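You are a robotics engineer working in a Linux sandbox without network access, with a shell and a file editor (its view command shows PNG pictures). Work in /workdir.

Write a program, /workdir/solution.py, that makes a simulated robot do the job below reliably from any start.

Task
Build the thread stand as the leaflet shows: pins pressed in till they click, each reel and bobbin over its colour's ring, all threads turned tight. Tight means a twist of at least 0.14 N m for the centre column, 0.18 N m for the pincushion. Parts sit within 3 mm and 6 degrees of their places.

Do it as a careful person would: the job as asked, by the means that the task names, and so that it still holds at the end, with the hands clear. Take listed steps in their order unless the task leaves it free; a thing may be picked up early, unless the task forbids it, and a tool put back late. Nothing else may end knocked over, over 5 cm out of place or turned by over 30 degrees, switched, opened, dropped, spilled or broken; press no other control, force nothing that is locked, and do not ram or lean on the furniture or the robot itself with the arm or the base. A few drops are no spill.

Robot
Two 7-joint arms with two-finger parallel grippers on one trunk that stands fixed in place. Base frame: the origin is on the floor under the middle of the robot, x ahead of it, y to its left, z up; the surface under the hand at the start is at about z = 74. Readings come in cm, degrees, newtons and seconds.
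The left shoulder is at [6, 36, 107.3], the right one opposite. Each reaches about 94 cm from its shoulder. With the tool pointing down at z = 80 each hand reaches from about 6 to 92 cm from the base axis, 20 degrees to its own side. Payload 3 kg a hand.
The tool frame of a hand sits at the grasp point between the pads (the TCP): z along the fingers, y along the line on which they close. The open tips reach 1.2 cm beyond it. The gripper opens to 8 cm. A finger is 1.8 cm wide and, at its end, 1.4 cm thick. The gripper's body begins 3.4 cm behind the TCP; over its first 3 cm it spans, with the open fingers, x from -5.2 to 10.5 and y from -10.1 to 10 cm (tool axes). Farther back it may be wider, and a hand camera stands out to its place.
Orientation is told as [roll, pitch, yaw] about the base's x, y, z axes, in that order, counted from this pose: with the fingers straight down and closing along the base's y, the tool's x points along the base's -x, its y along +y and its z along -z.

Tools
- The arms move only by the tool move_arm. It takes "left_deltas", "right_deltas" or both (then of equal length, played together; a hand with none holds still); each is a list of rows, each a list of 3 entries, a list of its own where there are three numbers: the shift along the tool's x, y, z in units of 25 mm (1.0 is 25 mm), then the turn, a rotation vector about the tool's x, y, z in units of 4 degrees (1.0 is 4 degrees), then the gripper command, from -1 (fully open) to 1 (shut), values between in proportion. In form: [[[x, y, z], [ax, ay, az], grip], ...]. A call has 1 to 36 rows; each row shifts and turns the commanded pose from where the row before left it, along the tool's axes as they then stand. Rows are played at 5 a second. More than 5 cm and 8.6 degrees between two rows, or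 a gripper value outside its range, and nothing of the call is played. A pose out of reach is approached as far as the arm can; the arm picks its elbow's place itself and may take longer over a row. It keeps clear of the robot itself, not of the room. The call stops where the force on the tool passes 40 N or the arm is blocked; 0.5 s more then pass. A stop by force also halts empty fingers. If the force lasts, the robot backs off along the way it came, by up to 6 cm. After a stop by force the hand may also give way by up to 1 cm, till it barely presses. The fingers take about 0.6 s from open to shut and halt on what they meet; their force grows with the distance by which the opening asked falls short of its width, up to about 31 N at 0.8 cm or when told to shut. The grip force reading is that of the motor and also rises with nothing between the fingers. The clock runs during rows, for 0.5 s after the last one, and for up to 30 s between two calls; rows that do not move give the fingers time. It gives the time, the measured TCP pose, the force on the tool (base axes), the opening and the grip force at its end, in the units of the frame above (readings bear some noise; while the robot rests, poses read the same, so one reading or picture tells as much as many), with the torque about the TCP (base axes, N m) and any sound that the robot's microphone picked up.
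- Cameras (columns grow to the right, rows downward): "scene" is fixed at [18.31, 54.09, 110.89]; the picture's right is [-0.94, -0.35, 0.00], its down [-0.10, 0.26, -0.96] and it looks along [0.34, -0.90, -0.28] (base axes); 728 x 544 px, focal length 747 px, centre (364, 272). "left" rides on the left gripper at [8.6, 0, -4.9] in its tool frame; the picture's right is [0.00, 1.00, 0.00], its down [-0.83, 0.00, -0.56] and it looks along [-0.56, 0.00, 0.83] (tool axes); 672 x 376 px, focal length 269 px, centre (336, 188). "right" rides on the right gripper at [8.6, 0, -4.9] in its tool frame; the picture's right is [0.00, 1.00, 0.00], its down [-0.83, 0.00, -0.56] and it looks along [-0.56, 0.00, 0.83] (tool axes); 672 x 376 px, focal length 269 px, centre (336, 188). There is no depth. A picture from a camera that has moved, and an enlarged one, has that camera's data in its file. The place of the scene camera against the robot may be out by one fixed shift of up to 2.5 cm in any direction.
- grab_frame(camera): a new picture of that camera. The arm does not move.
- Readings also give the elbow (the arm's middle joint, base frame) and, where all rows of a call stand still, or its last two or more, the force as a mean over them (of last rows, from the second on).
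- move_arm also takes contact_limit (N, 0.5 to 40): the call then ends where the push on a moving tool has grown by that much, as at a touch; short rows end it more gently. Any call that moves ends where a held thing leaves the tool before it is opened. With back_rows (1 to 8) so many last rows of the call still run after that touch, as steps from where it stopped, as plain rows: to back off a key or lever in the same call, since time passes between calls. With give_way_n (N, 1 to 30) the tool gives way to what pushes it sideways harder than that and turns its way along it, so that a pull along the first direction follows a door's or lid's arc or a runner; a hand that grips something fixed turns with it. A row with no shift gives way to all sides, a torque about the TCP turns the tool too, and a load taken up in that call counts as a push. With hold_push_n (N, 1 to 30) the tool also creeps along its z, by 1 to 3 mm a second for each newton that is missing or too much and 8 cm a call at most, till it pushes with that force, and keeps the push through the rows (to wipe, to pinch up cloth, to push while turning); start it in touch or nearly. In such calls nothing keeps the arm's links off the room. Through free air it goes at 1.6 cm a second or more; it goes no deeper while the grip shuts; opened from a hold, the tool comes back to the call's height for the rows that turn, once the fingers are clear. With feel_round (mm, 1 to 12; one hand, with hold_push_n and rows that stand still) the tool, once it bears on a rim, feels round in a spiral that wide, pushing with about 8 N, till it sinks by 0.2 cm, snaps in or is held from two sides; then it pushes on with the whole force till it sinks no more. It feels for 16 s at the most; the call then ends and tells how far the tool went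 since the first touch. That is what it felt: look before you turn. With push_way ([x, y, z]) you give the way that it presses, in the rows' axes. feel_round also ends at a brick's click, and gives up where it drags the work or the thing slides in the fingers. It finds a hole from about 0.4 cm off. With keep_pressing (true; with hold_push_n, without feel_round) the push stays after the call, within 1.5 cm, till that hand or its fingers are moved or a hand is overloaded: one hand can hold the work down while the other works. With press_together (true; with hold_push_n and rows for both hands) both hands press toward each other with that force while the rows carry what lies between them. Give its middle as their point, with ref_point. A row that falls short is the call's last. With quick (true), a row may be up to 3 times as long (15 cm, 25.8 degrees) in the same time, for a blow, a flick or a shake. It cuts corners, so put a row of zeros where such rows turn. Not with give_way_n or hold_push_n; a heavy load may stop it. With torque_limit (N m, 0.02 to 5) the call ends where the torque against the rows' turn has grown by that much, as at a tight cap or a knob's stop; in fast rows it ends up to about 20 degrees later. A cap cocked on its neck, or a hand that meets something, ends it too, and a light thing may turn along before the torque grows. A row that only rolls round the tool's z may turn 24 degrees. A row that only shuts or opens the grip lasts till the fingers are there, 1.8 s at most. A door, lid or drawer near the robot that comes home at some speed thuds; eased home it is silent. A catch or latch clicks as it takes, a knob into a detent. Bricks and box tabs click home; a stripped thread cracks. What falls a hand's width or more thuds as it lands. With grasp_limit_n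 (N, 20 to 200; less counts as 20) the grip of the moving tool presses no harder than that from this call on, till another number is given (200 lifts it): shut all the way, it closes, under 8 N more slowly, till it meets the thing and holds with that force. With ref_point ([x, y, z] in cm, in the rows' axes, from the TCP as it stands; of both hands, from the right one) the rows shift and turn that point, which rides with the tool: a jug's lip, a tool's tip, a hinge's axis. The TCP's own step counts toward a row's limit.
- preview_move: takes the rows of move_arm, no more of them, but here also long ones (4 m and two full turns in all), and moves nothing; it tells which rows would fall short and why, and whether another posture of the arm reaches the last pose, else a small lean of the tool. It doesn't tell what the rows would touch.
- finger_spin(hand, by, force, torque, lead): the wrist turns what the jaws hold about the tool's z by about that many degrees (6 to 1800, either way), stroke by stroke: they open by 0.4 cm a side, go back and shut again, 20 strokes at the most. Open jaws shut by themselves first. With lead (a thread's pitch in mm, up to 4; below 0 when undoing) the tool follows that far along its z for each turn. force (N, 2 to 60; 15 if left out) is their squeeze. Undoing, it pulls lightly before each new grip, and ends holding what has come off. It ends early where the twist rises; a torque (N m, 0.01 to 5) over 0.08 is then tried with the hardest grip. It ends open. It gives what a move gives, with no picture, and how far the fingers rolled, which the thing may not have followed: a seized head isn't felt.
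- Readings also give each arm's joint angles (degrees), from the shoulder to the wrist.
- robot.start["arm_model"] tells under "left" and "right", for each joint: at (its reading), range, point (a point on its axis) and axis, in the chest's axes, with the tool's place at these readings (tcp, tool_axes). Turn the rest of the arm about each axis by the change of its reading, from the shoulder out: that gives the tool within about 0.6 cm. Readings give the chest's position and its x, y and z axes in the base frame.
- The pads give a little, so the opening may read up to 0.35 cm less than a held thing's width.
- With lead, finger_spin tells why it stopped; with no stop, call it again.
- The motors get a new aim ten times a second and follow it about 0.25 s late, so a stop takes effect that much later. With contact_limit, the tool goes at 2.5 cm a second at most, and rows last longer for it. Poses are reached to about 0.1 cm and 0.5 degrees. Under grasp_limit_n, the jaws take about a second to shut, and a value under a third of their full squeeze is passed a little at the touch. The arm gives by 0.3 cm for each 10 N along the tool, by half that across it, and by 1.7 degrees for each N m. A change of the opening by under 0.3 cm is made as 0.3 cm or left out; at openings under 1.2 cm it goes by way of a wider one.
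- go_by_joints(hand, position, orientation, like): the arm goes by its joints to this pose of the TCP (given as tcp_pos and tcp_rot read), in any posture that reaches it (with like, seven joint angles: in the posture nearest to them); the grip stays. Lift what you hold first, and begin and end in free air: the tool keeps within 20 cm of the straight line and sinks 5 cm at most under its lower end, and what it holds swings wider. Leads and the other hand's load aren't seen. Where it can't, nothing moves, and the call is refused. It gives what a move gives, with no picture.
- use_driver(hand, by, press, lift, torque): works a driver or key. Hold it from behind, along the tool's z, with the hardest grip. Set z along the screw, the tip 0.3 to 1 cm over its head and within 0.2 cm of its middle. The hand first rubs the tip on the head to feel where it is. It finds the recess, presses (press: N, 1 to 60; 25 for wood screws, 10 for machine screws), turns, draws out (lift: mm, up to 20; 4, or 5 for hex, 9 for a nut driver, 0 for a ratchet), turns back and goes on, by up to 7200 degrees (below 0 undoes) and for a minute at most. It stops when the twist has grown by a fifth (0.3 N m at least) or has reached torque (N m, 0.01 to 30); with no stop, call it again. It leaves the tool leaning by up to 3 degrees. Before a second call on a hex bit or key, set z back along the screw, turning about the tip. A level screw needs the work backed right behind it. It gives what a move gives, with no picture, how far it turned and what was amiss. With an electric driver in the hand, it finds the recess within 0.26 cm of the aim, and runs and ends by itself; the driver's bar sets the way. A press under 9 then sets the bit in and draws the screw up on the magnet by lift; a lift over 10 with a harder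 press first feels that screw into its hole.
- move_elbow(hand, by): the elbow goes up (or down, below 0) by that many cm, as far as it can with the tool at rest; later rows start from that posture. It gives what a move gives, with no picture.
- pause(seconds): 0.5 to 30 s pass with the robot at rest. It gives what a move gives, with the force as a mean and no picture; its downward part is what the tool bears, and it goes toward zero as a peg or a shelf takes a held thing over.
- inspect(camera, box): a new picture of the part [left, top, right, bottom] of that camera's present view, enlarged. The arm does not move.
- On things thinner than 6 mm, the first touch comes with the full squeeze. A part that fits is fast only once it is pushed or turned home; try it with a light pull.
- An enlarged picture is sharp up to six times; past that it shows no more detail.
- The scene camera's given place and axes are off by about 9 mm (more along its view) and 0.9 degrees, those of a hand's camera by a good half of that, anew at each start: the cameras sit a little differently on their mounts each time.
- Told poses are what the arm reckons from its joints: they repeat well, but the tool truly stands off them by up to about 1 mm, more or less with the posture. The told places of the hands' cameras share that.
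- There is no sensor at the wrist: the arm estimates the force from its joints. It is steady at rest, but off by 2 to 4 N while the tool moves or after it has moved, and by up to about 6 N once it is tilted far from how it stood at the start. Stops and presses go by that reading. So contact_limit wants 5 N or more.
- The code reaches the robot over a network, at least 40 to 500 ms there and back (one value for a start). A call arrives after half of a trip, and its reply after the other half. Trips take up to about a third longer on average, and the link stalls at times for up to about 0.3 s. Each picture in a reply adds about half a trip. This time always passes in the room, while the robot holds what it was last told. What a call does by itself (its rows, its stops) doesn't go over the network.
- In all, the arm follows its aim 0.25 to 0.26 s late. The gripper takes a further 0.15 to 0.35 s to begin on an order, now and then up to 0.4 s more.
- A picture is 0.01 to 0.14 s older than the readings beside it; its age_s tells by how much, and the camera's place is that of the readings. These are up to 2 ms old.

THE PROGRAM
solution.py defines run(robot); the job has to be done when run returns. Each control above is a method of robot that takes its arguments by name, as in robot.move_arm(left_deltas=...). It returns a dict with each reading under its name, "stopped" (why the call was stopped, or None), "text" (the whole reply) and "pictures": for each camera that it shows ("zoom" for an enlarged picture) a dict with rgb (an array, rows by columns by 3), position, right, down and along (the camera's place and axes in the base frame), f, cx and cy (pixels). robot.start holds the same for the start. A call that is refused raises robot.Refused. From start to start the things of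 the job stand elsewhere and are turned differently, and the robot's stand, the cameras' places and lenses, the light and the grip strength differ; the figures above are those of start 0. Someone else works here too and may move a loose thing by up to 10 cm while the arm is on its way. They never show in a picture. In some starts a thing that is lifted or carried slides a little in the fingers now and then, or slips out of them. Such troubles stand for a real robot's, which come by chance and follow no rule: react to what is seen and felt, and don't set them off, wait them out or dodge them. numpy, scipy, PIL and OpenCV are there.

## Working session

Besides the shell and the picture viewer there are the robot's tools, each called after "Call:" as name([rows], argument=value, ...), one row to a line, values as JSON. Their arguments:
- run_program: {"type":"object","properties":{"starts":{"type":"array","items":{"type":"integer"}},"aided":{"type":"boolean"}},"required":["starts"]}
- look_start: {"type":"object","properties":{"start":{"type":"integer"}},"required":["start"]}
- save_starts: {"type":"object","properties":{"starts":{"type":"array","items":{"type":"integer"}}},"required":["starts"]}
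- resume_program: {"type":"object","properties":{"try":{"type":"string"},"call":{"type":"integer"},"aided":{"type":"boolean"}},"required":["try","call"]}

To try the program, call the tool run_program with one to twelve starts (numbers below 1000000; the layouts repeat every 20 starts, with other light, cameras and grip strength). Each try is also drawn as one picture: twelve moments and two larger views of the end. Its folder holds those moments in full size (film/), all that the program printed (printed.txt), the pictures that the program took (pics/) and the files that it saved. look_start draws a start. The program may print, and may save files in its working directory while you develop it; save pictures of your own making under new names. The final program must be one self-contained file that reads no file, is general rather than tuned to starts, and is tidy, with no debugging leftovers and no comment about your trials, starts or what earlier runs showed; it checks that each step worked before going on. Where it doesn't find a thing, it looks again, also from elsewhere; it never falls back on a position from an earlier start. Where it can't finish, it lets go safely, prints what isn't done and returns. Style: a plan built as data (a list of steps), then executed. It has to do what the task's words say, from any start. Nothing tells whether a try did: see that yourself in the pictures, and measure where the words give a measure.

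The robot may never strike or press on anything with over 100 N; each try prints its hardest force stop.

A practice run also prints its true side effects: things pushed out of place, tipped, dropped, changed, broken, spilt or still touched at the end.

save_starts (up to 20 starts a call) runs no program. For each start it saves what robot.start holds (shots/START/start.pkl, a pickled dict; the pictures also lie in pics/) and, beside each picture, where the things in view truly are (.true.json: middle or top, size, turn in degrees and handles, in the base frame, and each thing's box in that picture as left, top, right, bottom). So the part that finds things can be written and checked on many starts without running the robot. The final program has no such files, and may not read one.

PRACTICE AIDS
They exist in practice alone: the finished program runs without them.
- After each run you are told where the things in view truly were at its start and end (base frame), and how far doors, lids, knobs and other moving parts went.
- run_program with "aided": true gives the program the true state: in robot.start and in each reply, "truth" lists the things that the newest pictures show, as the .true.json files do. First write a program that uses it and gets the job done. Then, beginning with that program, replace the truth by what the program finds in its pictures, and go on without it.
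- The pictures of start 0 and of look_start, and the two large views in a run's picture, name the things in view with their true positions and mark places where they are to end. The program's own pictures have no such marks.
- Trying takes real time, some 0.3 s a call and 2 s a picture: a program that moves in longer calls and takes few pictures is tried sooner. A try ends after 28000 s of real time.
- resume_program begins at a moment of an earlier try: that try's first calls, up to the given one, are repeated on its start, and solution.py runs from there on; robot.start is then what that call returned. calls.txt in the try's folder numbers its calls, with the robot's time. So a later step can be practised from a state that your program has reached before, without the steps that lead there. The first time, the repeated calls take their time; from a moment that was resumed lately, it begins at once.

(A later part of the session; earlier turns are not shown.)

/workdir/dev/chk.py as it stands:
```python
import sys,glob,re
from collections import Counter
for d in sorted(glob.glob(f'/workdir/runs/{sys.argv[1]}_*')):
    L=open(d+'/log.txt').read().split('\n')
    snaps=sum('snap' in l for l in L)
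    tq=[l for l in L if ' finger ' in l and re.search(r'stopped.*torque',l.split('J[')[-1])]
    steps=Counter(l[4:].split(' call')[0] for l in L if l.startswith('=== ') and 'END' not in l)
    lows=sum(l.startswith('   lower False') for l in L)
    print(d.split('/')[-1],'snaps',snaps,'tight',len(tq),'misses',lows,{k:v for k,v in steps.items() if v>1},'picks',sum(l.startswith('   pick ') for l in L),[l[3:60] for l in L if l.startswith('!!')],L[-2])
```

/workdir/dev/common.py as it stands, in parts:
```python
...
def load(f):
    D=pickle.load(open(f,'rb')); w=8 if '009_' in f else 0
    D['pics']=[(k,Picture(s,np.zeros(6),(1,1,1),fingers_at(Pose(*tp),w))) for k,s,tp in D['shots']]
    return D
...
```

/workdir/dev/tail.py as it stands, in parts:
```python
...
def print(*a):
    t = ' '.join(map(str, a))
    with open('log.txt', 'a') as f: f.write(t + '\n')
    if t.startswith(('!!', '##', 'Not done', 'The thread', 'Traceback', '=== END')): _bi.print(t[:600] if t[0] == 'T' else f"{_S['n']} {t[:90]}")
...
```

```bash
cd /workdir && python dev/chk.py 048; grep -n "" runs/048_start119/log.txt | awk -F: '{print}' | sed -n '/ 8[0-9] t/,/ 106 t/p' | cut -c1-260 | head -60
```

```text
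048_start116 snaps 4 tight 2 misses 5 {'centre column': 2, 'thimble': 2} picks 18 [] === END calls 331 wall 1011
048_start117 snaps 4 tight 2 misses 1 {'centre column': 2} picks 17 [] === END calls 308 wall 995
048_start118 snaps 4 tight 2 misses 0 {'centre column': 2, 'green bobbin': 2, 'thimble': 2} picks 18 ['not in the expected place: green bobbin'] === END calls 334 wall 1032
048_start119 snaps 4 tight 2 misses 0 {'centre column': 7, 'thimble': 2, 'pincushion': 7} picks 22 ['the centre column slipped out of the fingers', 'the left arm falls short of its goal', 'the left arm refuses: it found no way there; nothing move', 'the left arm falls short of its goal', 'the left arm falls short of its goal', 'the left arm falls short of its goal', 'the left arm falls short of its goal'] === END calls 443 wall 1257
048_start120 snaps 4 tight 2 misses 1 {'centre column': 3, 'yellow bobbin': 2, 'thimble': 2, 'pincushion': 2} picks 22 ['the yellow bobbin slipped out of the fingers'] === END calls 369 wall 1114
048_start121 snaps 4 tight 2 misses 0 {'centre column': 2} picks 17 [] === END calls 295 wall 1016
117:   81 t273 r move_a19  [62.97 -22.26 86.77] [0.0 20.2 -30.2] F[1 -0 -2] w0.00 J[29 32 -21 105 26 64 24] 
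118:   82 picture look_at/looks_round
119:   refit centre column True [62.69 -16.44 75.58] ax[-0.22 -0.98 0.00] [0.87 0.94 2.00] 
120:   next_move centre column left cost 10.4 yaw 77 tilt -0 roll 10 RELAY [53.97 -1.06 75.58] ax[0.64 -0.77 0.00] (14s)
121:   83 t293 r move_a26  [44.09 -59.47 120.01] [0.0 0.1 0.0] F[0 -1 -1] w0.00 J[14 -27 -37 121 -16 82 -17] 
122:   84 t302 l move_a36  [59.08 -21.49 87.41] [-3.1 -0.1 77.5] F[-1 2 -1] w4.41 J[58 57 -18 62 15 61 119] 
123:   85 t305 l move_a12  [61.40 -22.05 80.25] [-10.0 -0.1 77.4] F[1 -0 0] w4.41 J[60 66 -21 59 16 49 120] 
124:   86 picture pick/new
125:   refit centre column True [62.70 -16.42 75.58] ax[-0.23 -0.97 0.00] [0.77 1.00 1.00] 
126:   track_stand True [46.08 -21.49 74.02] -89.9 [0.32 0.23] 
127:   87 t307 l move_a3  [61.40 -22.05 80.26] [-10.0 -0.1 76.9] F[1 1 -0] w4.41 J[59 66 -20 59 16 49 119] 
128:   88 t309 l move_a9 {'contact_limit': 10} [61.35 -22.01 76.31] [-10.1 -0.1 76.9] F[-0 0 -1] w4.41 J[59 71 -20 56 16 47 119] 
129:   89 t311 l move_a5  [61.33 -22.01 76.17] [-10.1 -0.1 76.9] F[-2 1 -0] w4.41 J[59 71 -20 56 16 47 120] 
130:   90 t312 l move_a3  [61.33 -22.01 76.18] [-10.1 -0.1 76.9] F[-1 0 -0] w2.31 J[59 71 -20 56 16 47 120] 
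131:   pick centre column held [-5.75 0.00 0.61] ax[1.00 -0.00 -0.00] (17s)
132:   91 t315 l move_a16  [59.54 -11.18 78.65] [-4.2 -0.1 108.9] F[-0 1 -2] w2.31 J[91 92 -81 81 88 77 119] left hand out of reach, approached as far as the arm can: row 9 (row 9: joint 7 at its end (1 is at the shoulder); short by 1.9 cm and 6.0 degrees)
133:   92 t316 l move_e {'by': 30} [59.54 -11.18 78.61] [-4.2 -0.1 108.9] F[-0 1 -1] w2.31 J[91 90 -79 81 87 76 119] left hand out of reach, approached as far as the arm can: row 1
134:   93 t319 l move_a13  [59.50 -11.16 99.98] [-4.2 -0.1 108.9] F[-0 -0 -0] w2.31 J[90 85 -101 79 85 98 119] 
135:   94 t325 l go_by_ {'position': [42.02302049053266, 4.255754221213795, 107.29], 'orientation': [0, 0, -41.38611924799636], 'like': [-41.386119247996355, -11.519244867989856, -0.0, 131.2982223264906, -1.579640082253939e-15, 60.221022541473914, 0.0]} [42.03
136:   95 t332 l move_a31  [56.53 -4.96 82.71] [-0.1 -0.1 117.9] F[-1 1 -1] w2.31 J[98 83 -80 98 84 79 118] left hand out of reach, approached as far as the arm can: row 23 (row 23: joint 7 at its end (1 is at the shoulder); short by 0.7 cm and 4.0 degrees)
137:   96 t332 l move_e {'by': 30} [56.53 -4.95 82.71] [-0.1 -0.1 117.9] F[-1 2 -1] w2.31 J[97 82 -79 98 83 78 119] left hand out of reach, approached as far as the arm can: row 1
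138:   97 t336 l move_a11  [56.47 -5.03 99.91] [-0.1 -0.1 118.0] F[-1 2 -2] w2.31 J[95 90 -106 94 89 106 119] 
139:   98 t342 l go_by_ {'position': [43.302277693963696, 5.76937749820123, 107.29], 'orientation': [0, 0, -39.020344715310515], 'like': [-39.02034471531052, -11.519244867989997, -0.0, 131.29822232649073, -4.738920246761813e-15, 60.22102254147394, 0.0]} [43.31
140:!! the left arm falls short of its goal
141:=== centre column call 98 wall 405
142:   99 t348 l move_a21  [59.16 -7.53 78.44] [-0.2 0.0 -130.5] F[-1 1 1] w2.31 J[12 53 32 91 -36 47 -71] 
143:  100 t351 l move_a14 {'contact_limit': 7} [59.15 -7.60 76.29] [-0.3 0.0 -130.5] F[-0 2 -1] w2.31 J[13 56 31 90 -37 46 -71] 
144:  101 t352 l move_a3  [59.16 -7.60 76.29] [-0.3 0.0 -130.5] F[-0 2 -1] w4.41 J[13 56 31 90 -37 46 -71] 
145:=== centre column call 101 wall 413
146:   next_move centre column right cost 5.7 yaw -130 tilt -25 roll 0 RELAY [58.74 -22.95 74.00] ax[0.00 0.00 1.00] (4s)
147:  102 t365 l move_a36  [52.17 52.25 114.92] [0.0 -0.5 -22.6] F[0 1 -0] w4.41 J[-40 -14 19 121 5 71 -46] 
148:  103 t367 l move_a9  [44.28 59.43 119.94] [0.1 0.0 -0.2] F[1 1 -1] w4.41 J[-46 -21 12 121 4 79 -35] 
149:  104 t375 r move_a36  [59.10 -7.43 79.79] [-0.2 -25.2 -129.8] F[1 -1 0] w4.43 J[46 46 -18 92 6 68 -203] 
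150:  105 t376 r move_a1  [59.10 -7.43 79.79] [-0.2 -25.2 -129.8] F[1 -1 0] w4.43 J[46 46 -18 92 6 68 -203] 
151:  106 picture pick/new
152:   refit centre column True [55.60 -12.21 75.58] ax[0.65 0.76 0.00] [0.79 0.99 1.00] 
153:   track_stand True [46.22 -21.34 74.02] -90.2 [0.39 0.39] [0.56 0.65] [0.45 0.55] [0.47 0.50] [0.71 0.69] 
154:  107 t378 r move_a3  [59.17 -7.77 79.78] [-0.2 -25.2 -130.3] F[1 -2 -1] w4.43 J[46 46 -19 92 6 68 -203] 
155:  108 t380 r move_a9 {'contact_limit': 10} [59.20 -7.79 75.96] [-0.2 -25.2 -130.3] F[1 -0 0] w4.43 J[46 50 -18 91 7 65 -203] 
156:  109 t382 r move_a5  [59.33 -7.85 75.81] [-0.2 -25.2 -130.3] F[1 -2 -1] w4.43 J[45 51 -18 90 7 65 -203] 
157:  110 t384 r move_a3  [59.33 -7.85 75.81] [-0.2 -25.2 -130.3] F[1 -1 -1] w2.31 J[45 51 -18 90 7 65 -203] 
158:   pick centre column held [-5.10 -0.00 2.65] ax[0.90 0.00 -0.43] (15s)
159:  111 t398 r move_a36  [59.48 -31.17 88.96] [0.2 22.4 57.6] F[1 -1 -1] w2.31 J[68 40 -62 117 21 59 -64] 
160:  112 t404 r move_a31  [58.57 -23.18 82.08] [-0.2 65.0 -100.1] F[2 -1 -2] w2.31 J[48 48 -53 126 108 94 29] 
161:  113 t406 r move_e {'by': 30} [58.68 -23.20 82.08] [-0.2 65.0 -100.1] F[0 0 -3] w2.31 J[23 34 -26 125 95 76 26] right hand out of reach, approached as far as the arm can: row 1
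162:  114 picture line_up/engage
163:   measure_load [-5.11 0.02 2.62] ax[0.90 0.00 -0.43] [0.91 0.99 0.93] 
164:  115 t408 r move_a7  [58.68 -23.10 80.12] [0.3 64.5 -99.5] F[-0 -0 -2] w2.31 J[22 37 -25 124 96 76 24] 
165:  116 t410 r move_a5 {'contact_limit': 7} [58.66 -23.10 79.75] [0.3 64.6 -99.6] F[-0 -1 1] w2.31 J[22 38 -25 124 96 76 24] 
166:   lower True above 0.01 lead 0.00 gap -0.10 foot [-0.02 -0.02] load [-5.11 0.02 2.62] 
167:  117 t412 r move_a3  [58.65 -23.09 79.64] [0.3 64.6 -99.6] F[-0 -0 -1] w4.41 J[22 38 -25 124 96 76 24] 
168:=== centre column call 117 wall 459
169:   next_move centre column right cost 1.7 yaw 0 tilt 0 roll 0 direct 
170:  118 t419 r move_a29  [58.71 -22.95 86.00] [0.1 0.3 0.2] F[0 -1 -1] w4.41 J[45 22 -30 128 19 35 0] 
171:  119 picture pick/new
172:   refit centre column True [58.73 -22.89 74.00] ax[0.00 0.00 1.00] [0.74 1.00 1.00] 
173:   track_stand True [46.05 -21.47 74.02] -90.0  
174:  120 t421 r move_a3  [58.68 -22.84 86.00] [0.1 0.3 0.2] F[-0 -1 -0] w4.41 J[45 22 -30 128 19 35 0] 
175:  121 t423 r move_a9 {'contact_limit': 10} [58.71 -22.89 82.12] [0.1 0.3 0.2] F[1 1 0] w4.41 J[42 27 -26 127 23 31 -3] 
176:  122 t425 r move_a3  [58.71 -22.89 82.13] [-0.3 0.1 0.1] F[0 -0 -0] w3.09 J[42 27 -27 127 23 30 -2] 
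```

```bash
cd /workdir && sed -n '/=== button dish/,$p' runs/048_start119/log.txt | cut -c1-330 | head -130
```

```text
=== button dish call 350 wall 969
   next_move button dish right cost 2.4 yaw 100 tilt -0 roll 0 direct 
  351 t1122 l move_a36  [43.81 59.21 120.30] [0.2 -0.3 0.2] F[1 1 1] w2.86 J[22 -31 -42 121 -21 83 -13] 
  352 t1124 l move_a5  [44.00 59.43 120.02] [0.1 0.3 -0.2] F[1 1 1] w2.86 J[23 -30 -43 120 -20 83 -14] 
  353 t1125 l move_e {'by': 30} [44.00 59.40 120.03] [0.1 0.3 -0.2] F[1 -0 0] w2.86 J[3 -24 -28 121 -11 81 -22] left hand out of reach, approached as far as the arm can: row 1
  354 t1130 r move_a22  [56.23 -43.60 80.07] [-0.3 0.0 99.8] F[0 -1 -1] w2.14 J[15 25 -21 134 22 24 -124] 
  355 picture pick/new
   refit button dish True [51.61 -44.33 74.00] ax[0.00 -0.00 1.00] [0.87 0.69 0.89] 
   track_stand True [45.91 -21.50 74.02] -90.3  
  356 t1132 r move_a3  [56.23 -43.60 80.07] [-0.3 0.0 99.8] F[0 -0 -1] w2.14 J[15 25 -21 134 22 24 -124] 
  357 t1135 r move_a9 {'contact_limit': 10} [56.23 -43.60 76.25] [-0.3 0.0 99.8] F[1 0 0] w2.14 J[13 31 -17 132 27 20 -128] 
  358 t1136 r move_a5  [56.21 -43.52 76.08] [-0.3 0.0 99.8] F[1 0 -0] w2.14 J[12 31 -17 132 27 20 -128] 
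  359 t1138 r move_a3  [56.21 -43.53 76.08] [-0.3 0.0 99.8] F[1 0 -0] w0.40 J[12 31 -17 132 27 20 -128] 
   pick button dish held [0.01 4.60 2.06] ax[0.00 -0.01 -1.00] (9s)
  360 t1146 r move_a27  [50.52 -20.74 90.84] [-0.4 0.0 99.3] F[1 -1 -1] w0.40 J[38 3 -19 143 1 34 -81] 
  361 picture line_up/engage
   measure_load [-0.06 4.48 2.06] ax[0.00 -0.01 -1.00] [0.66 0.91 0.76] 
   track_stand True [45.99 -21.54 74.02] -90.2 [0.27 0.24] [0.56 0.52] [0.54 0.42] 
  362 t1150 r move_a7  [50.54 -20.88 88.98] [-0.4 0.0 99.3] F[0 -0 -0] w0.40 J[37 5 -18 143 3 31 -83] 
  363 t1151 r move_a5  [50.41 -20.91 88.92] [-0.4 0.0 99.3] F[1 -1 -1] w0.40 J[37 5 -18 144 3 31 -83] 
  364 t1154 r move_a13 {'contact_limit': 7} [50.46 -20.93 86.92] [-0.4 0.0 99.3] F[1 -2 -2] w0.40 J[37 8 -17 144 5 28 -84] 
   lower True above 0.12 lead 1.70 gap 0.10 foot [-0.06 -0.04] load [-0.06 4.48 2.06] 
  365 t1156 r move_a3  [50.46 -20.93 86.93] [-0.4 0.0 99.3] F[1 -2 -2] w2.18 J[37 8 -17 144 5 28 -84] 
  366 t1157 r move_a6  [50.38 -20.93 90.39] [-0.4 0.0 99.3] F[1 -1 -1] w2.18 J[37 3 -18 144 2 33 -82] 
  367 picture leave/rest
   track_stand True [45.95 -21.52 74.02] -90.2  
=== pincushion call 367 wall 994
   next_move pincushion left cost 7.8 yaw 80 tilt 0 roll 0 direct 
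  368 t1164 r move_a24  [43.96 -59.42 120.13] [0.2 0.1 0.2] F[0 -0 -1] w2.18 J[7 -25 -32 121 -13 81 -20] 
  369 t1174 l move_a36  [44.24 -25.20 89.81] [-0.1 -0.3 73.2] F[-0 1 2] w5.35 J[80 46 -29 82 24 58 119] 
  370 t1175 l move_a14  [35.47 -32.34 87.04] [-0.1 0.2 79.6] F[-0 -0 -0] w5.35 J[108 79 -76 71 75 81 119] left hand out of reach, approached as far as the arm can: row 4 (row 4: the arm would meet the other arm; short by 0.5 cm and 0.0 degrees)
  371 t1176 l move_e {'by': 30} [35.57 -32.27 87.04] [-0.1 0.2 79.7] F[-0 0 -0] w5.35 J[108 79 -76 71 75 81 119] left hand out of reach, approached as far as the arm can: row 1
  372 t1179 l move_a9  [35.29 -32.35 98.05] [-0.3 0.3 79.2] F[1 2 1] w5.35 J[107 86 -100 67 90 101 119] left hand out of reach, approached as far as the arm can: row 7 (row 7: joint 7 at its end (1 is at the shoulder); short by 1.9 cm and 0.0 degrees)
  373 t1184 l go_by_ {'position': [24.913451121139495, -8.130964809380906, 107.29], 'orientation': [0, 0, -66.80748088396744], 'like': [-66.80748088396743, -11.51924486798982, -0.0, 131.29822232649056, -9.194496000332924e-31, 60.22102254147394, 0.0]} [24.94 -8.14 107.31] [-0.1 -0.1 -66.7] F[-1 0 0] w5.35 J[-3 -28 64 130 28 66 -2
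  374 t1190 l move_a26  [35.17 -32.41 81.02] [-0.3 -0.2 79.1] F[-0 0 -0] w5.35 J[-73 -82 108 70 76 76 119] 
  375 t1191 l move_e {'by': 30} [35.17 -32.41 81.02] [-0.3 -0.2 79.1] F[-0 0 -0] w5.35 J[-73 -82 108 70 76 76 119] left hand out of reach, approached as far as the arm can: row 1
  376 t1193 l move_a12  [35.10 -32.38 85.80] [0.0 0.0 79.1] F[-1 1 1] w5.35 J[-71 -98 82 71 100 95 118] left hand out of reach, approached as far as the arm can: row 3 (row 3: the arm would meet the other arm; short by 0.9 cm and 0.0 degrees)
!! the left arm refuses: it found no way there; nothing moved
=== pincushion call 377 wall 1006
   next_move pincushion left cost 8.8 yaw -100 tilt -0 roll 0 direct 
  378 t1201 l move_a32  [35.28 -32.60 80.81] [0.1 0.1 -100.3] F[-0 2 2] w5.35 J[-72 -93 95 69 91 85 -61] 
  379 t1203 l move_e {'by': 30} [35.25 -32.67 80.88] [0.1 0.1 -100.5] F[1 3 -0] w5.35 J[-97 -58 157 73 24 54 -45] left hand out of reach, approached as far as the arm can: row 1
  380 t1206 l move_a12  [35.30 -32.61 99.91] [0.1 0.1 -100.4] F[-0 0 -2] w5.35 J[-86 -49 136 68 32 75 -48] 
  381 t1209 l go_by_ {'position': [24.817161043307394, -8.172095664619896, 107.29], 'orientation': [0, 0, -66.93246551525294], 'like': [-66.93246551525294, -11.51924486798982, -0.0, 131.29822232649056, 1.5796400822539363e-15, 60.22102254147394, 0.0]} [24.85 -8.17 107.28] [-0.1 0.1 -66.7] F[-1 2 1] w5.35 J[-3 -28 64 130 28 66 -21
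  382 t1214 l move_a20  [35.14 -32.67 80.93] [0.0 -0.1 -100.2] F[0 1 1] w5.35 J[-87 -63 140 72 42 59 -52] 
  383 t1215 l move_e {'by': 30} [35.13 -32.65 80.91] [0.0 -0.1 -100.2] F[-0 1 0] w5.35 J[-94 -59 152 73 29 55 -47] left hand out of reach, approached as far as the arm can: row 1
  384 t1218 l move_a12  [35.15 -32.63 99.99] [0.0 -0.1 -100.1] F[-1 2 -0] w5.35 J[-86 -49 136 68 33 75 -48] 
  385 t1221 l go_by_ {'position': [24.756392649095886, -8.19792553001173, 107.29], 'orientation': [0, 0, -67.01128319791937], 'like': [-67.01128319791937, -11.519244867989807, -0.0, 131.29822232649053, -1.5796400822539367e-15, 60.221022541473964, 0.0]} [24.79 -8.20 107.28] [0.0 0.0 -67.1] F[1 0 0] w5.35 J[-3 -28 64 130 28 66 -22
!! the left arm falls short of its goal
=== pincushion call 385 wall 1015
   next_move pincushion left cost 9.9 yaw 30 tilt 0 roll 0 direct 
  386 t1226 l move_a20  [35.23 -32.55 80.90] [-0.2 0.0 30.1] F[0 2 -0] w5.35 J[-79 -71 125 71 58 66 73] 
  387 t1227 l move_e {'by': 30} [35.38 -32.59 80.96] [-0.2 -0.1 30.1] F[-0 0 1] w5.35 J[-96 -58 156 73 26 54 85] left hand out of reach, approached as far as the arm can: row 1
  388 t1230 l move_a12  [35.30 -32.64 99.90] [-0.2 0.0 30.1] F[-1 1 -2] w5.35 J[-85 -50 134 68 34 76 82] 
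  389 t1233 l go_by_ {'position': [24.906478025176476, -8.133951752352829, 107.29], 'orientation': [0, 0, -66.81653588642097], 'like': [-66.81653588642097, -11.519244867989832, -0.0, 131.29822232649056, -1.5796400822539375e-15, 60.221022541473964, 0.0]} [24.85 -8.14 107.32] [0.1 0.0 -66.8] F[1 0 -0] w5.35 J[-3 -28 64 130 27 66 -
  390 t1238 l move_a20  [35.19 -32.61 80.86] [0.0 0.0 30.1] F[-2 2 1] w5.35 J[-79 -71 125 70 58 66 74] 
  391 t1239 l move_e {'by': 30} [35.26 -32.64 80.97] [0.0 -0.1 30.1] F[-1 -1 0] w5.35 J[-96 -58 156 73 25 55 85] left hand out of reach, approached as far as the arm can: row 1
  392 t1242 l move_a12  [35.31 -32.61 99.88] [0.1 0.0 30.1] F[-1 1 -1] w5.35 J[-85 -50 134 67 34 76 82] 
  393 t1246 l go_by_ {'position': [24.829564764978755, -8.166811275914263, 107.29], 'orientation': [0, 0, -66.91637199865565], 'like': [-66.91637199865565, -11.519244867989807, -0.0, 131.29822232649053, -1.579640082253936e-15, 60.221022541473964, 0.0]} [24.82 -8.16 107.27] [-0.1 -0.3 -67.0] F[-0 1 1] w5.35 J[-3 -28 64 130 28 66 
!! the left arm falls short of its goal
=== pincushion call 393 wall 1022
   next_move pincushion left cost 12.6 yaw -170 tilt -0 roll 0 direct 
  394 t1251 l move_a22  [35.30 -32.43 80.81] [-0.2 -0.1 -169.8] F[-1 0 2] w5.35 J[-88 -62 142 72 40 59 -121] 
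  395 t1252 l move_e {'by': 30} [35.34 -32.43 80.79] [-0.2 -0.1 -169.8] F[1 1 -2] w5.35 J[-97 -58 157 73 24 54 -114] left hand out of reach, approached as far as the arm can: row 1
  396 t1255 l move_a12  [35.30 -32.42 99.96] [-0.2 -0.1 -169.8] F[-2 1 2] w5.35 J[-86 -48 137 68 32 75 -117] 
  397 t1258 l go_by_ {'position': [24.922017299597826, -8.127293680139204, 107.29], 'orientation': [0, 0, -66.79635632464185], 'like': [-66.79635632464185, -11.519244867989832, -0.0, 131.29822232649056, -3.0648320001109746e-31, 60.221022541473964, 0.0]} [24.90 -8.13 107.34] [0.0 0.0 -67.0] F[0 1 -0] w5.35 J[-3 -28 64 130 27 66 -
  398 t1263 l move_a22  [35.31 -32.54 80.90] [0.2 -0.2 -169.7] F[1 1 1] w5.35 J[-88 -62 142 72 40 58 -121] 
  399 t1265 l move_e {'by': 30} [35.32 -32.56 80.95] [0.1 -0.1 -169.7] F[-1 1 -0] w5.35 J[-97 -58 156 73 25 54 -115] left hand out of reach, approached as far as the arm can: row 1
  400 t1268 l move_a12  [35.39 -32.52 99.87] [0.1 -0.1 -169.6] F[0 1 -2] w5.35 J[-87 -48 137 68 32 75 -117] 
  401 t1271 l go_by_ {'position': [24.880821512511574, -8.14493055894468, 107.29], 'orientation': [0, 0, -66.84984720450747], 'like': [-66.84984720450747, -11.519244867989807, -0.0, 131.29822232649053, -1.579640082253936e-15, 60.221022541473964, 0.0]} [24.88 -8.17 107.33] [0.1 0.0 -66.9] F[-0 0 0] w5.35 J[-3 -28 64 130 27 66 -21
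!! the left arm falls short of its goal
=== pincushion call 401 wall 1029
   next_move pincushion left cost 13.8 yaw 80 tilt 0 roll 0 direct 
  402 t1277 l move_a26  [35.13 -32.47 81.03] [-0.1 0.0 78.9] F[-1 0 -2] w5.35 J[-73 -82 108 70 76 76 119] 
  403 t1278 l move_e {'by': 30} [35.13 -32.47 81.03] [-0.1 0.0 78.9] F[-1 -0 -1] w5.35 J[-73 -82 108 70 76 76 119] left hand out of reach, approached as far as the arm can: row 1
  404 t1280 l move_a12  [35.19 -32.43 85.77] [-0.1 0.0 79.0] F[-0 3 -0] w5.35 J[-71 -97 83 71 99 94 118] left hand out of reach, approached as far as the arm can: row 3 (row 3: the arm would meet the other arm; short by 0.9 cm and 0.0 degrees)
  405 t1284 l go_by_ {'position': [24.840214345855237, -8.162270923352132, 107.29], 'orientation': [0, 0, -66.9025528982947], 'like': [-66.9025528982947, -11.51924486798982, -0.0, 131.29822232649056, -1.8388992000665845e-30, 60.22102254147394, 2.842170943040401e-14]} [24.83 -8.19 107.27] [0.1 -0.1 -67.0] F[-0 2 0] w5.35 J[-3 -28
  406 t1290 l move_a26  [35.14 -32.40 80.96] [0.0 -0.1 79.3] F[1 1 -0] w5.35 J[-73 -83 107 70 77 77 119] 
  407 t1290 l move_e {'by': 30} [35.15 -32.40 80.96] [0.0 -0.1 79.3] F[1 1 -0] w5.35 J[-73 -83 107 70 77 77 119] left hand out of reach, approached as far as the arm can: row 1
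  408 t1292 l move_a12  [35.19 -32.40 84.77] [0.0 -0.1 79.3] F[-0 1 -0] w5.35 J[-71 -95 86 71 96 92 118] left hand out of reach, approached as far as the arm can: row 3 (row 3: the arm would meet the other arm; short by 1.9 cm and 0.0 degrees)
  409 t1296 l go_by_ {'position': [24.847202517286526, -8.159289929994031, 107.29], 'orientation': [0, 0, -66.89348414062333], 'like': [-66.89348414062333, -11.51924486798982, -0.0, 131.29822232649056, 3.0648320001109737e-31, 60.22102254147394, 0.0]} [24.85 -8.16 107.34] [0.1 0.0 -66.8] F[2 1 1] w5.35 J[-3 -28 64 130 27 66 -21] 
!! the left arm falls short of its goal
=== pincushion call 409 wall 1037
   next_move pincushion right cost 6.5 yaw 30 tilt 12 roll 0 RELAY [54.25 -37.94 74.00] ax[0.00 0.00 1.00] (7s)
  410 t1310 l move_a34  [44.17 59.33 119.87] [0.1 0.0 -0.2] F[1 0 -0] w5.35 J[-49 -21 15 121 5 79 -36] 
  411 t1316 r move_a24  [35.33 -32.62 81.01] [-0.1 11.7 29.9] F[0 -1 -1] w5.40 J[24 1 -18 167 -11 23 -12] 
  412 picture pick/new
   refit pincushion True [35.26 -32.60 74.00] ax[0.00 -0.00 1.00] [0.91 1.00 1.00] 
   track_stand True [45.99 -21.55 74.02] -90.2 [0.30 0.27] 
  413 t1318 r move_a3  [35.33 -32.62 81.01] [-0.1 11.7 29.9] F[0 -1 -1] w5.40 J[24 1 -18 167 -11 23 -12] 
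  414 t1321 r move_a9 {'contact_limit': 10} [35.41 -32.57 77.08] [-0.1 11.7 29.9] F[0 -0 -1] w5.40 J[23 11 -15 165 -6 15 -16] 
  415 t1322 r move_a5  [35.25 -32.66 76.96] [-0.1 11.7 29.9] F[0 0 -1] w5.40 J[23 11 -15 166 -6 14 -16] 
  416 t1324 r move_a3  [35.23 -32.65 76.96] [-0.1 11.7 29.9] F[-0 0 -1] w4.09 J[23 11 -15 166 -6 14 -16] 
   pick pincushion held [-0.65 0.00 2.89] ax[0.20 -0.00 -0.98] (9s)
  417 t1331 r move_a27  [54.29 -37.99 79.38] [0.1 11.4 -20.0] F[1 -1 -2] w4.09 J[17 25 -19 131 20 37 2] 
  418 picture line_up/engage
   measure_load [-0.64 0.01 2.89] ax[0.20 -0.00 -0.98] [0.79 1.00 0.76] 
  419 t1334 r move_a7  [54.30 -37.98 77.44] [0.1 11.4 -20.0] F[1 0 -2] w4.09 J[16 28 -18 131 22 35 1] 
  420 t1335 r move_a5  [54.20 -37.92 77.40] [0.1 11.4 -20.0] F[0 -0 -2] w4.09 J[18 28 -19 131 23 35 0] 
  421 t1337 r move_a5 {'contact_limit': 7} [54.25 -37.91 76.94] [0.1 11.4 -20.0] F[1 -1 -2] w4.09 J[18 29 -19 130 23 35 -0] stopped in row 5 (right hand): touch
   lower True above -0.02 lead 0.00 gap -0.10 foot [0.04 0.04] load [-0.64 0.01 2.89] 
  422 t1338 r move_a3  [54.25 -37.91 76.94] [0.1 11.4 -20.0] F[1 -0 -2] w5.40 J[18 29 -19 130 23 35 -0] 
=== pincushion call 422 wall 1065
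   next_move pincushion right cost 1.8 yaw 160 tilt -0 roll 0 direct 
  423 t1347 r move_a34  [54.27 -37.91 80.88] [0.0 0.1 159.9] F[2 -1 -0] w5.40 J[-14 19 11 140 -10 21 -155] 
  424 picture pick/new
   refit pincushion True [54.27 -37.91 74.00] ax[0.00 -0.00 1.00] [0.88 1.00 1.00] 
   track_stand True [46.03 -21.64 74.02] -90.0 [0.27 0.21] [0.22 0.24] [0.20 0.29] 
  425 t1349 r move_a3  [54.27 -37.92 80.88] [0.0 0.1 159.9] F[1 -1 -0] w5.40 J[-14 19 11 140 -10 21 -155] 
  426 t1352 r move_a9 {'contact_limit': 10} [54.26 -37.89 77.04] [0.0 0.1 159.9] F[1 -1 -1] w5.40 J[-13 26 8 138 -13 16 -153] 
  427 t1353 r move_a3  [54.26 -37.89 77.04] [0.0 0.0 159.9] F[1 -1 -1] w4.09 J[-13 26 8 138 -13 16 -153] 
   pick pincushion held [0.02 0.00 3.04] ax[0.00 -0.00 -1.00] (8s)
  428 t1360 r move_a26  [45.87 -21.50 91.83] [0.0 0.0 159.9] F[1 -1 -0] w4.09 J[-6 -6 26 151 5 34 -143] 
  429 picture line_up/engage
   measure_load [-0.01 -0.00 3.04] ax[0.00 -0.00 -1.00] [0.82 1.00 0.78] 
   track_stand True [45.96 -21.56 74.02] -90.2 [0.07 0.20] [0.06 0.23] [0.27 0.29] [0.27 0.28] [0.52 0.43] [0.86 0.74] [0.80 0.71] 
  430 t1364 r move_a7  [45.98 -21.58 89.91] [0.0 0.0 159.9] F[0 0 -1] w4.09 J[-6 -3 26 152 2 31 -142] 
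  431 t1366 r move_a11 {'contact_limit': 7} [45.96 -21.56 88.75] [0.0 0.0 159.9] F[-1 -1 -2] w4.09 J[-6 -1 26 152 1 29 -141] stopped in row 8 (right hand): touch
   lower True above 0.49 lead 1.20 gap 0.00 foot [0.01 -0.01] load [-0.01 -0.00 3.04] 
  432 t1409 r finger {'by': 720.0, 'force': 20, 'torque': 0.3, 'lead': 1.25} [45.93 -21.57 88.47] [0.3 -0.4 -20.4] F[1 0 1] w6.19 J[3 -0 17 152 0 28 40] fingers rolled: 720.0 | strokes: 5
  433 t1462 r finger {'by': 720.0, 'force': 20, 'torque': 0.3, 'lead': 1.25} [46.00 -21.60 88.16] [-0.5 0.0 -20.5] F[0 -1 -2] w6.22 J[8 0 12 152 -1 28 41] fingers rolled: 720.0 | strokes: 5
  434 t1475 r finger {'by': 720.0, 'force': 20, 'torque': 0.3, 'lead': 1.25} [45.99 -21.61 88.16] [-0.4 -0.3 -36.5] F[-0 -1 -1] w6.22 J[8 0 12 152 -1 28 57] fingers rolled: 2.0 | strokes: 2 | stopped: the twist at the wrist rose to the torque asked for
  435 t1477 r move_a3  [45.99 -21.61 88.16] [-0.4 -0.3 -36.5] F[-0 -1 -1] w5.42 J[8 0 12 152 -1 28 57] 
  436 t1480 r move_a13  [40.33 -14.80 95.39] [-0.1 -10.2 -50.2] F[0 -0 -0] w5.42 J[11 -16 24 154 -6 39 90] 
  437 picture look_at/looks_round
  438 t1484 r move_a17  [40.34 -23.61 96.66] [0.2 0.1 19.9] F[-0 -1 -0] w5.42 J[21 -23 -2 159 -1 43 0] 
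  439 picture look_at/looks_round
  440 t1489 r move_a17  [45.93 -30.33 95.38] [-0.2 -9.9 89.8] F[0 0 -1] w5.42 J[32 -16 -28 154 4 39 -88] 
  441 picture look_at/looks_round
   track_stand True [45.97 -21.58 74.02] -90.0 [0.45 0.70] [0.41 0.77] [0.12 0.63] [0.08 0.47] [0.11 0.46] [0.81 1.79] [0.60 1.10] [0.33 0.67] [0.68 1.27] [0.86 2.30] [0.87 1.51] [0.45 0.83] [0.88 1.73] [0.89 2.35] [0.85 2.16] [0.81 3.00] 
```

```bash
cd /workdir && python - <<'EOF'
import pickle,glob,numpy as np
np.set_printoptions(precision=2,suppress=True,linewidth=200)
s=pickle.load(open(sorted(glob.glob('shots/*/start.pkl'))[0],'rb'))
for side in ('left','right'):
    print(side)
    for k,v in s['arm_model'][side].items(): print(' ',k,np.array(v).round(2).tolist())
print([k for k in s])
EOF
grep -c "falls short" runs/0[2-4]*/log.txt | grep -v ":0"; grep -c "go_by_" runs/0[2-4]*/log.txt | grep -v ":0"; grep -h "out of reach" runs/04*/log.txt | grep -v move_e | cut -c1-250
```

```text
left
  at [36.54, 19.14, 4.25, 105.73, -1.71, 55.12, 41.51]
  range [[-164.0, 164.0], [-99.0, 99.0], [-164.0, 164.0], [6.0, 174.0], [-164.0, 164.0], [-33.0, 179.0], [-209.0, 119.0]]
  point [[6.0, 36.0, 0.0], [6.0, 36.0, 0.0], [14.32, 29.83, 29.85], [20.2, 24.71, 27.16], [47.49, 0.87, 12.01], [47.49, 0.87, 12.01], [54.09, -4.97, 1.32]]
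  axis [[0.0, 0.0, -1.0], [0.6, 0.8, 0.0], [-0.26, 0.2, -0.94], [0.65, 0.76, -0.02], [-0.61, 0.54, 0.57], [0.66, 0.75, 0.0], [-0.0, 0.0, 1.0]]
runs/025_start59/log.txt:16
runs/038_start12/log.txt:2
runs/048_start119/log.txt:5
runs/024_start52/log.txt:4
runs/024_start53/log.txt:1
runs/024_start54/log.txt:4
runs/024_start55/log.txt:2
runs/025_start56/log.txt:4
runs/025_start57/log.txt:4
runs/025_start58/log.txt:4
runs/025_start59/log.txt:37
runs/025_start60/log.txt:5
runs/025_start61/log.txt:4
runs/031_start62/log.txt:4
runs/031_start63/log.txt:4
runs/031_start64/log.txt:4
runs/031_start66/log.txt:4
runs/031_start79/log.txt:3
runs/031_start80/log.txt:3
runs/035_start79/log.txt:1
runs/037_start65/log.txt:3
runs/037_start67/log.txt:4
runs/037_start68/log.txt:4
runs/037_start69/log.txt:4
runs/037_start70/log.txt:4
runs/037_start71/log.txt:4
runs/038_start12/log.txt:9
runs/038_start13/log.txt:4
runs/038_start14/log.txt:4
runs/038_start15/log.txt:4
runs/038_start16/log.txt:4
runs/040_start72/log.txt:4
runs/040_start73/log.txt:4
runs/040_start74/log.txt:4
runs/040_start75/log.txt:5
runs/040_start76/log.txt:4
runs/040_start77/log.txt:4
runs/041_start78/log.txt:4
runs/041_start81/log.txt:4
runs/041_start82/log.txt:5
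runs/041_start83/log.txt:4
runs/041_start84/log.txt:4
runs/041_start85/log.txt:4
runs/042_start86/log.txt:4
runs/042_start87/log.txt:4
runs/042_start88/log.txt:4
runs/042_start89/log.txt:4
runs/042_start90/log.txt:4
runs/042_start91/log.txt:4
runs/043_start92/log.txt:4
runs/043_start93/log.txt:4
runs/043_start94/log.txt:4
runs/043_start95/log.txt:4
runs/043_start96/log.txt:4
runs/043_start97/log.txt:4
runs/044_start100/log.txt:3
runs/044_start101/log.txt:4
runs/044_start102/log.txt:4
runs/044_start103/log.txt:4
runs/044_start98/log.txt:4
runs/044_start99/log.txt:5
runs/045_start104/log.txt:4
runs/045_start105/log.txt:3
runs/045_start106/log.txt:4
runs/045_start107/log.txt:4
runs/045_start108/log.txt:4
runs/045_start109/log.txt:4
runs/047_start111/log.txt:4
runs/047_start112/log.txt:4
runs/048_start116/log.txt:4
runs/048_start117/log.txt:4
runs/048_start118/log.txt:4
runs/048_start119/log.txt:15
runs/048_start120/log.txt:3
runs/048_start121/log.txt:4
   91 t315 l move_a16  [59.54 -11.18 78.65] [-4.2 -0.1 108.9] F[-0 1 -2] w2.31 J[91 92 -81 81 88 77 119] left hand out of reach, approached as far as the arm can: row 9 (row 9: joint 7 at its end (1 is at the shoulder); short by 1.9 cm and 6.0 degree
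   95 t332 l move_a31  [56.53 -4.96 82.71] [-0.1 -0.1 117.9] F[-1 1 -1] w2.31 J[98 83 -80 98 84 79 118] left hand out of reach, approached as far as the arm can: row 23 (row 23: joint 7 at its end (1 is at the shoulder); short by 0.7 cm and 4.0 degre
  370 t1175 l move_a14  [35.47 -32.34 87.04] [-0.1 0.2 79.6] F[-0 -0 -0] w5.35 J[108 79 -76 71 75 81 119] left hand out of reach, approached as far as the arm can: row 4 (row 4: the arm would meet the other arm; short by 0.5 cm and 0.0 degrees)
  372 t1179 l move_a9  [35.29 -32.35 98.05] [-0.3 0.3 79.2] F[1 2 1] w5.35 J[107 86 -100 67 90 101 119] left hand out of reach, approached as far as the arm can: row 7 (row 7: joint 7 at its end (1 is at the shoulder); short by 1.9 cm and 0.0 degrees
  376 t1193 l move_a12  [35.10 -32.38 85.80] [0.0 0.0 79.1] F[-1 1 1] w5.35 J[-71 -98 82 71 100 95 118] left hand out of reach, approached as far as the arm can: row 3 (row 3: the arm would meet the other arm; short by 0.9 cm and 0.0 degrees)
  404 t1280 l move_a12  [35.19 -32.43 85.77] [-0.1 0.0 79.0] F[-0 3 -0] w5.35 J[-71 -97 83 71 99 94 118] left hand out of reach, approached as far as the arm can: row 3 (row 3: the arm would meet the other arm; short by 0.9 cm and 0.0 degrees)
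  408 t1292 l move_a12  [35.19 -32.40 84.77] [0.0 -0.1 79.3] F[-0 1 -0] w5.35 J[-71 -95 86 71 96 92 118] left hand out of reach, approached as far as the arm can: row 3 (row 3: the arm would meet the other arm; short by 1.9 cm and 0.0 degrees)Traceback (most recent call last):
  File "<stdin>", line 6, in <module>
numpy._core._exceptions._UFuncOutputCastingError: Cannot cast ufunc 'multiply' output from dtype('float64') to dtype('bool') with casting rule 'same_kind'
```

```bash
cd /workdir && python - <<'EOF'
import pickle,glob,numpy as np
np.set_printoptions(precision=2,suppress=True,linewidth=200)
s=pickle.load(open(sorted(glob.glob('shots/*/start.pkl'))[0],'rb'))
for side in ('left','right'):
    print(side)
    for k,v in s['arm_model'][side].items():
        try: print(' ',k,np.array(v).round(2).tolist())
        except Exception: print(' ',k,v)
print([k for k in s])
EOF
grep "go_by_" runs/048_start116/log.txt | cut -c1-400;  grep -c " go_by_ {" runs/0[2-4]*/log.txt | grep -v ":0"
```

```text
left
  at [36.54, 19.14, 4.25, 105.73, -1.71, 55.12, 41.51]
  range [[-164.0, 164.0], [-99.0, 99.0], [-164.0, 164.0], [6.0, 174.0], [-164.0, 164.0], [-33.0, 179.0], [-209.0, 119.0]]
  point [[6.0, 36.0, 0.0], [6.0, 36.0, 0.0], [14.32, 29.83, 29.85], [20.2, 24.71, 27.16], [47.49, 0.87, 12.01], [47.49, 0.87, 12.01], [54.09, -4.97, 1.32]]
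  axis [[0.0, 0.0, -1.0], [0.6, 0.8, 0.0], [-0.26, 0.2, -0.94], [0.65, 0.76, -0.02], [-0.61, 0.54, 0.57], [0.66, 0.75, 0.0], [-0.0, 0.0, 1.0]]
  slides [False, False, False, False, False, False, False]
  tcp [54.1, -4.97, -8.68]
  tool_axes [[-1.0, 0.0, -0.0], [0.0, 1.0, -0.0], [0.0, -0.0, -1.0]]
right
  at [-19.88, -19.2, -0.3, 138.39, -0.12, 60.78, -20.15]
  range [[-164.0, 164.0], [-99.0, 99.0], [-164.0, 164.0], [6.0, 174.0], [-164.0, 164.0], [-33.0, 179.0], [-209.0, 119.0]]
  point [[6.0, -36.0, 0.0], [6.0, -36.0, 0.0], [-3.77, -32.47, 29.84], [3.54, -35.16, 32.56], [38.79, -48.08, 21.03], [38.79, -48.08, 21.03], [47.06, -51.11, 10.34]]
  axis [[0.0, 0.0, 1.0], [0.34, 0.94, 0.0], [-0.31, 0.11, 0.94], [0.34, 0.94, 0.0], [0.82, -0.3, -0.49], [0.34, 0.94, -0.0], [0.0, -0.0, -1.0]]
  slides [False, False, False, False, False, False, False]
  tcp [47.07, -51.11, 0.34]
  tool_axes [[-1.0, -0.0, -0.0], [-0.0, 1.0, -0.0], [0.0, -0.0, -1.0]]
['stopped', 'text', 't', 'left_tcp_pos', 'left_tcp_rot', 'left_ft_force', 'left_moment', 'left_grip_width', 'left_grasp_force', 'left_joint angles', 'left_elbow', 'right_tcp_pos', 'right_tcp_rot', 'right_ft_force', 'right_moment', 'right_grip_width', 'right_grasp_force', 'right_joint angles', 'right_elbow', 'chest position', 'chest axes', 'pictures', 'arm_model']
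   94 t368 r go_by_ {'position': [48.04532308830544, -12.787927662162964, 107.3], 'orientation': [0, 0, 28.892525694180573], 'like': [28.89252569418058, -11.519244867990073, -0.0, 131.29822232649082, 1.5796400822539383e-15, 60.221022541473914, 0.0]} [48.07 -12.80 107.27] [0.1 0.1 28.8] F[1 1 -2] w1.81 J[28 -11 1 131 0 60 -0] 
  111 t408 r go_by_ {'position': [46.285663366267784, -9.85192403420551, 107.3], 'orientation': [0, 0, 32.97922582652695], 'like': [32.97922582652695, -11.519244867990036, -0.0, 131.2982223264908, 1.2259328000443893e-30, 60.221022541473914, 0.0]} [46.24 -9.87 107.31] [-0.1 -0.3 32.9] F[4 -1 -2] w1.81 J[32 -12 1 132 0 60 0] 
  126 t443 r go_by_ {'position': [44.60903999582828, -7.433791982116158, 107.3], 'orientation': [0, 0, 36.49215149447153], 'like': [36.49215149447153, -11.51924486798996, -0.0, 131.2982223264907, -1.5796400822539387e-15, 60.221022541473914, 0.0]} [44.56 -7.44 107.30] [-0.1 0.0 36.5] F[0 1 0] w1.81 J[35 -12 2 131 0 60 -0] 
  141 t479 r go_by_ {'position': [46.00036062535372, -9.4174179668737, 107.3], 'orientation': [0, 0, 33.59969570894664], 'like': [33.59969570894665, -11.519244867990544, -0.0, 131.2982223264913, 3.159280164507878e-15, 60.221022541473914, 0.0]} [45.99 -9.43 107.34] [-0.3 -0.1 33.3] F[1 0 -1] w4.40 J[32 -12 1 131 0 60 0] 
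runs/024_start52/log.txt:4
runs/024_start53/log.txt:1
runs/024_start54/log.txt:4
runs/024_start55/log.txt:2
runs/025_start56/log.txt:4
runs/025_start57/log.txt:4
runs/025_start58/log.txt:4
runs/025_start59/log.txt:37
runs/025_start60/log.txt:5
runs/025_start61/log.txt:4
runs/031_start62/log.txt:4
runs/031_start63/log.txt:4
runs/031_start64/log.txt:4
runs/031_start66/log.txt:4
runs/031_start79/log.txt:3
runs/031_start80/log.txt:3
runs/035_start79/log.txt:1
runs/037_start65/log.txt:3
runs/037_start67/log.txt:4
runs/037_start68/log.txt:4
runs/037_start69/log.txt:4
runs/037_start70/log.txt:4
runs/037_start71/log.txt:4
runs/038_start12/log.txt:9
runs/038_start13/log.txt:4
runs/038_start14/log.txt:4
runs/038_start15/log.txt:4
runs/038_start16/log.txt:4
runs/040_start72/log.txt:4
runs/040_start73/log.txt:4
runs/040_start74/log.txt:4
runs/040_start75/log.txt:5
runs/040_start76/log.txt:4
runs/040_start77/log.txt:4
runs/041_start78/log.txt:4
runs/041_start81/log.txt:4
runs/041_start82/log.txt:5
runs/041_start83/log.txt:4
runs/041_start84/log.txt:4
runs/041_start85/log.txt:4
runs/042_start86/log.txt:4
runs/042_start87/log.txt:4
runs/042_start88/log.txt:4
runs/042_start89/log.txt:4
runs/042_start90/log.txt:4
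runs/042_start91/log.txt:4
runs/043_start92/log.txt:4
runs/043_start93/log.txt:4
runs/043_start94/log.txt:4
runs/043_start95/log.txt:4
runs/043_start96/log.txt:4
runs/043_start97/log.txt:4
runs/044_start100/log.txt:3
runs/044_start101/log.txt:4
runs/044_start102/log.txt:4
runs/044_start103/log.txt:4
runs/044_start98/log.txt:4
runs/044_start99/log.txt:5
runs/045_start104/log.txt:4
runs/045_start105/log.txt:3
runs/045_start106/log.txt:4
runs/045_start107/log.txt:4
runs/045_start108/log.txt:4
runs/045_start109/log.txt:4
runs/047_start111/log.txt:4
runs/047_start112/log.txt:4
runs/048_start116/log.txt:4
runs/048_start117/log.txt:4
runs/048_start118/log.txt:4
runs/048_start119/log.txt:15
runs/048_start120/log.txt:3
runs/048_start121/log.txt:4
```

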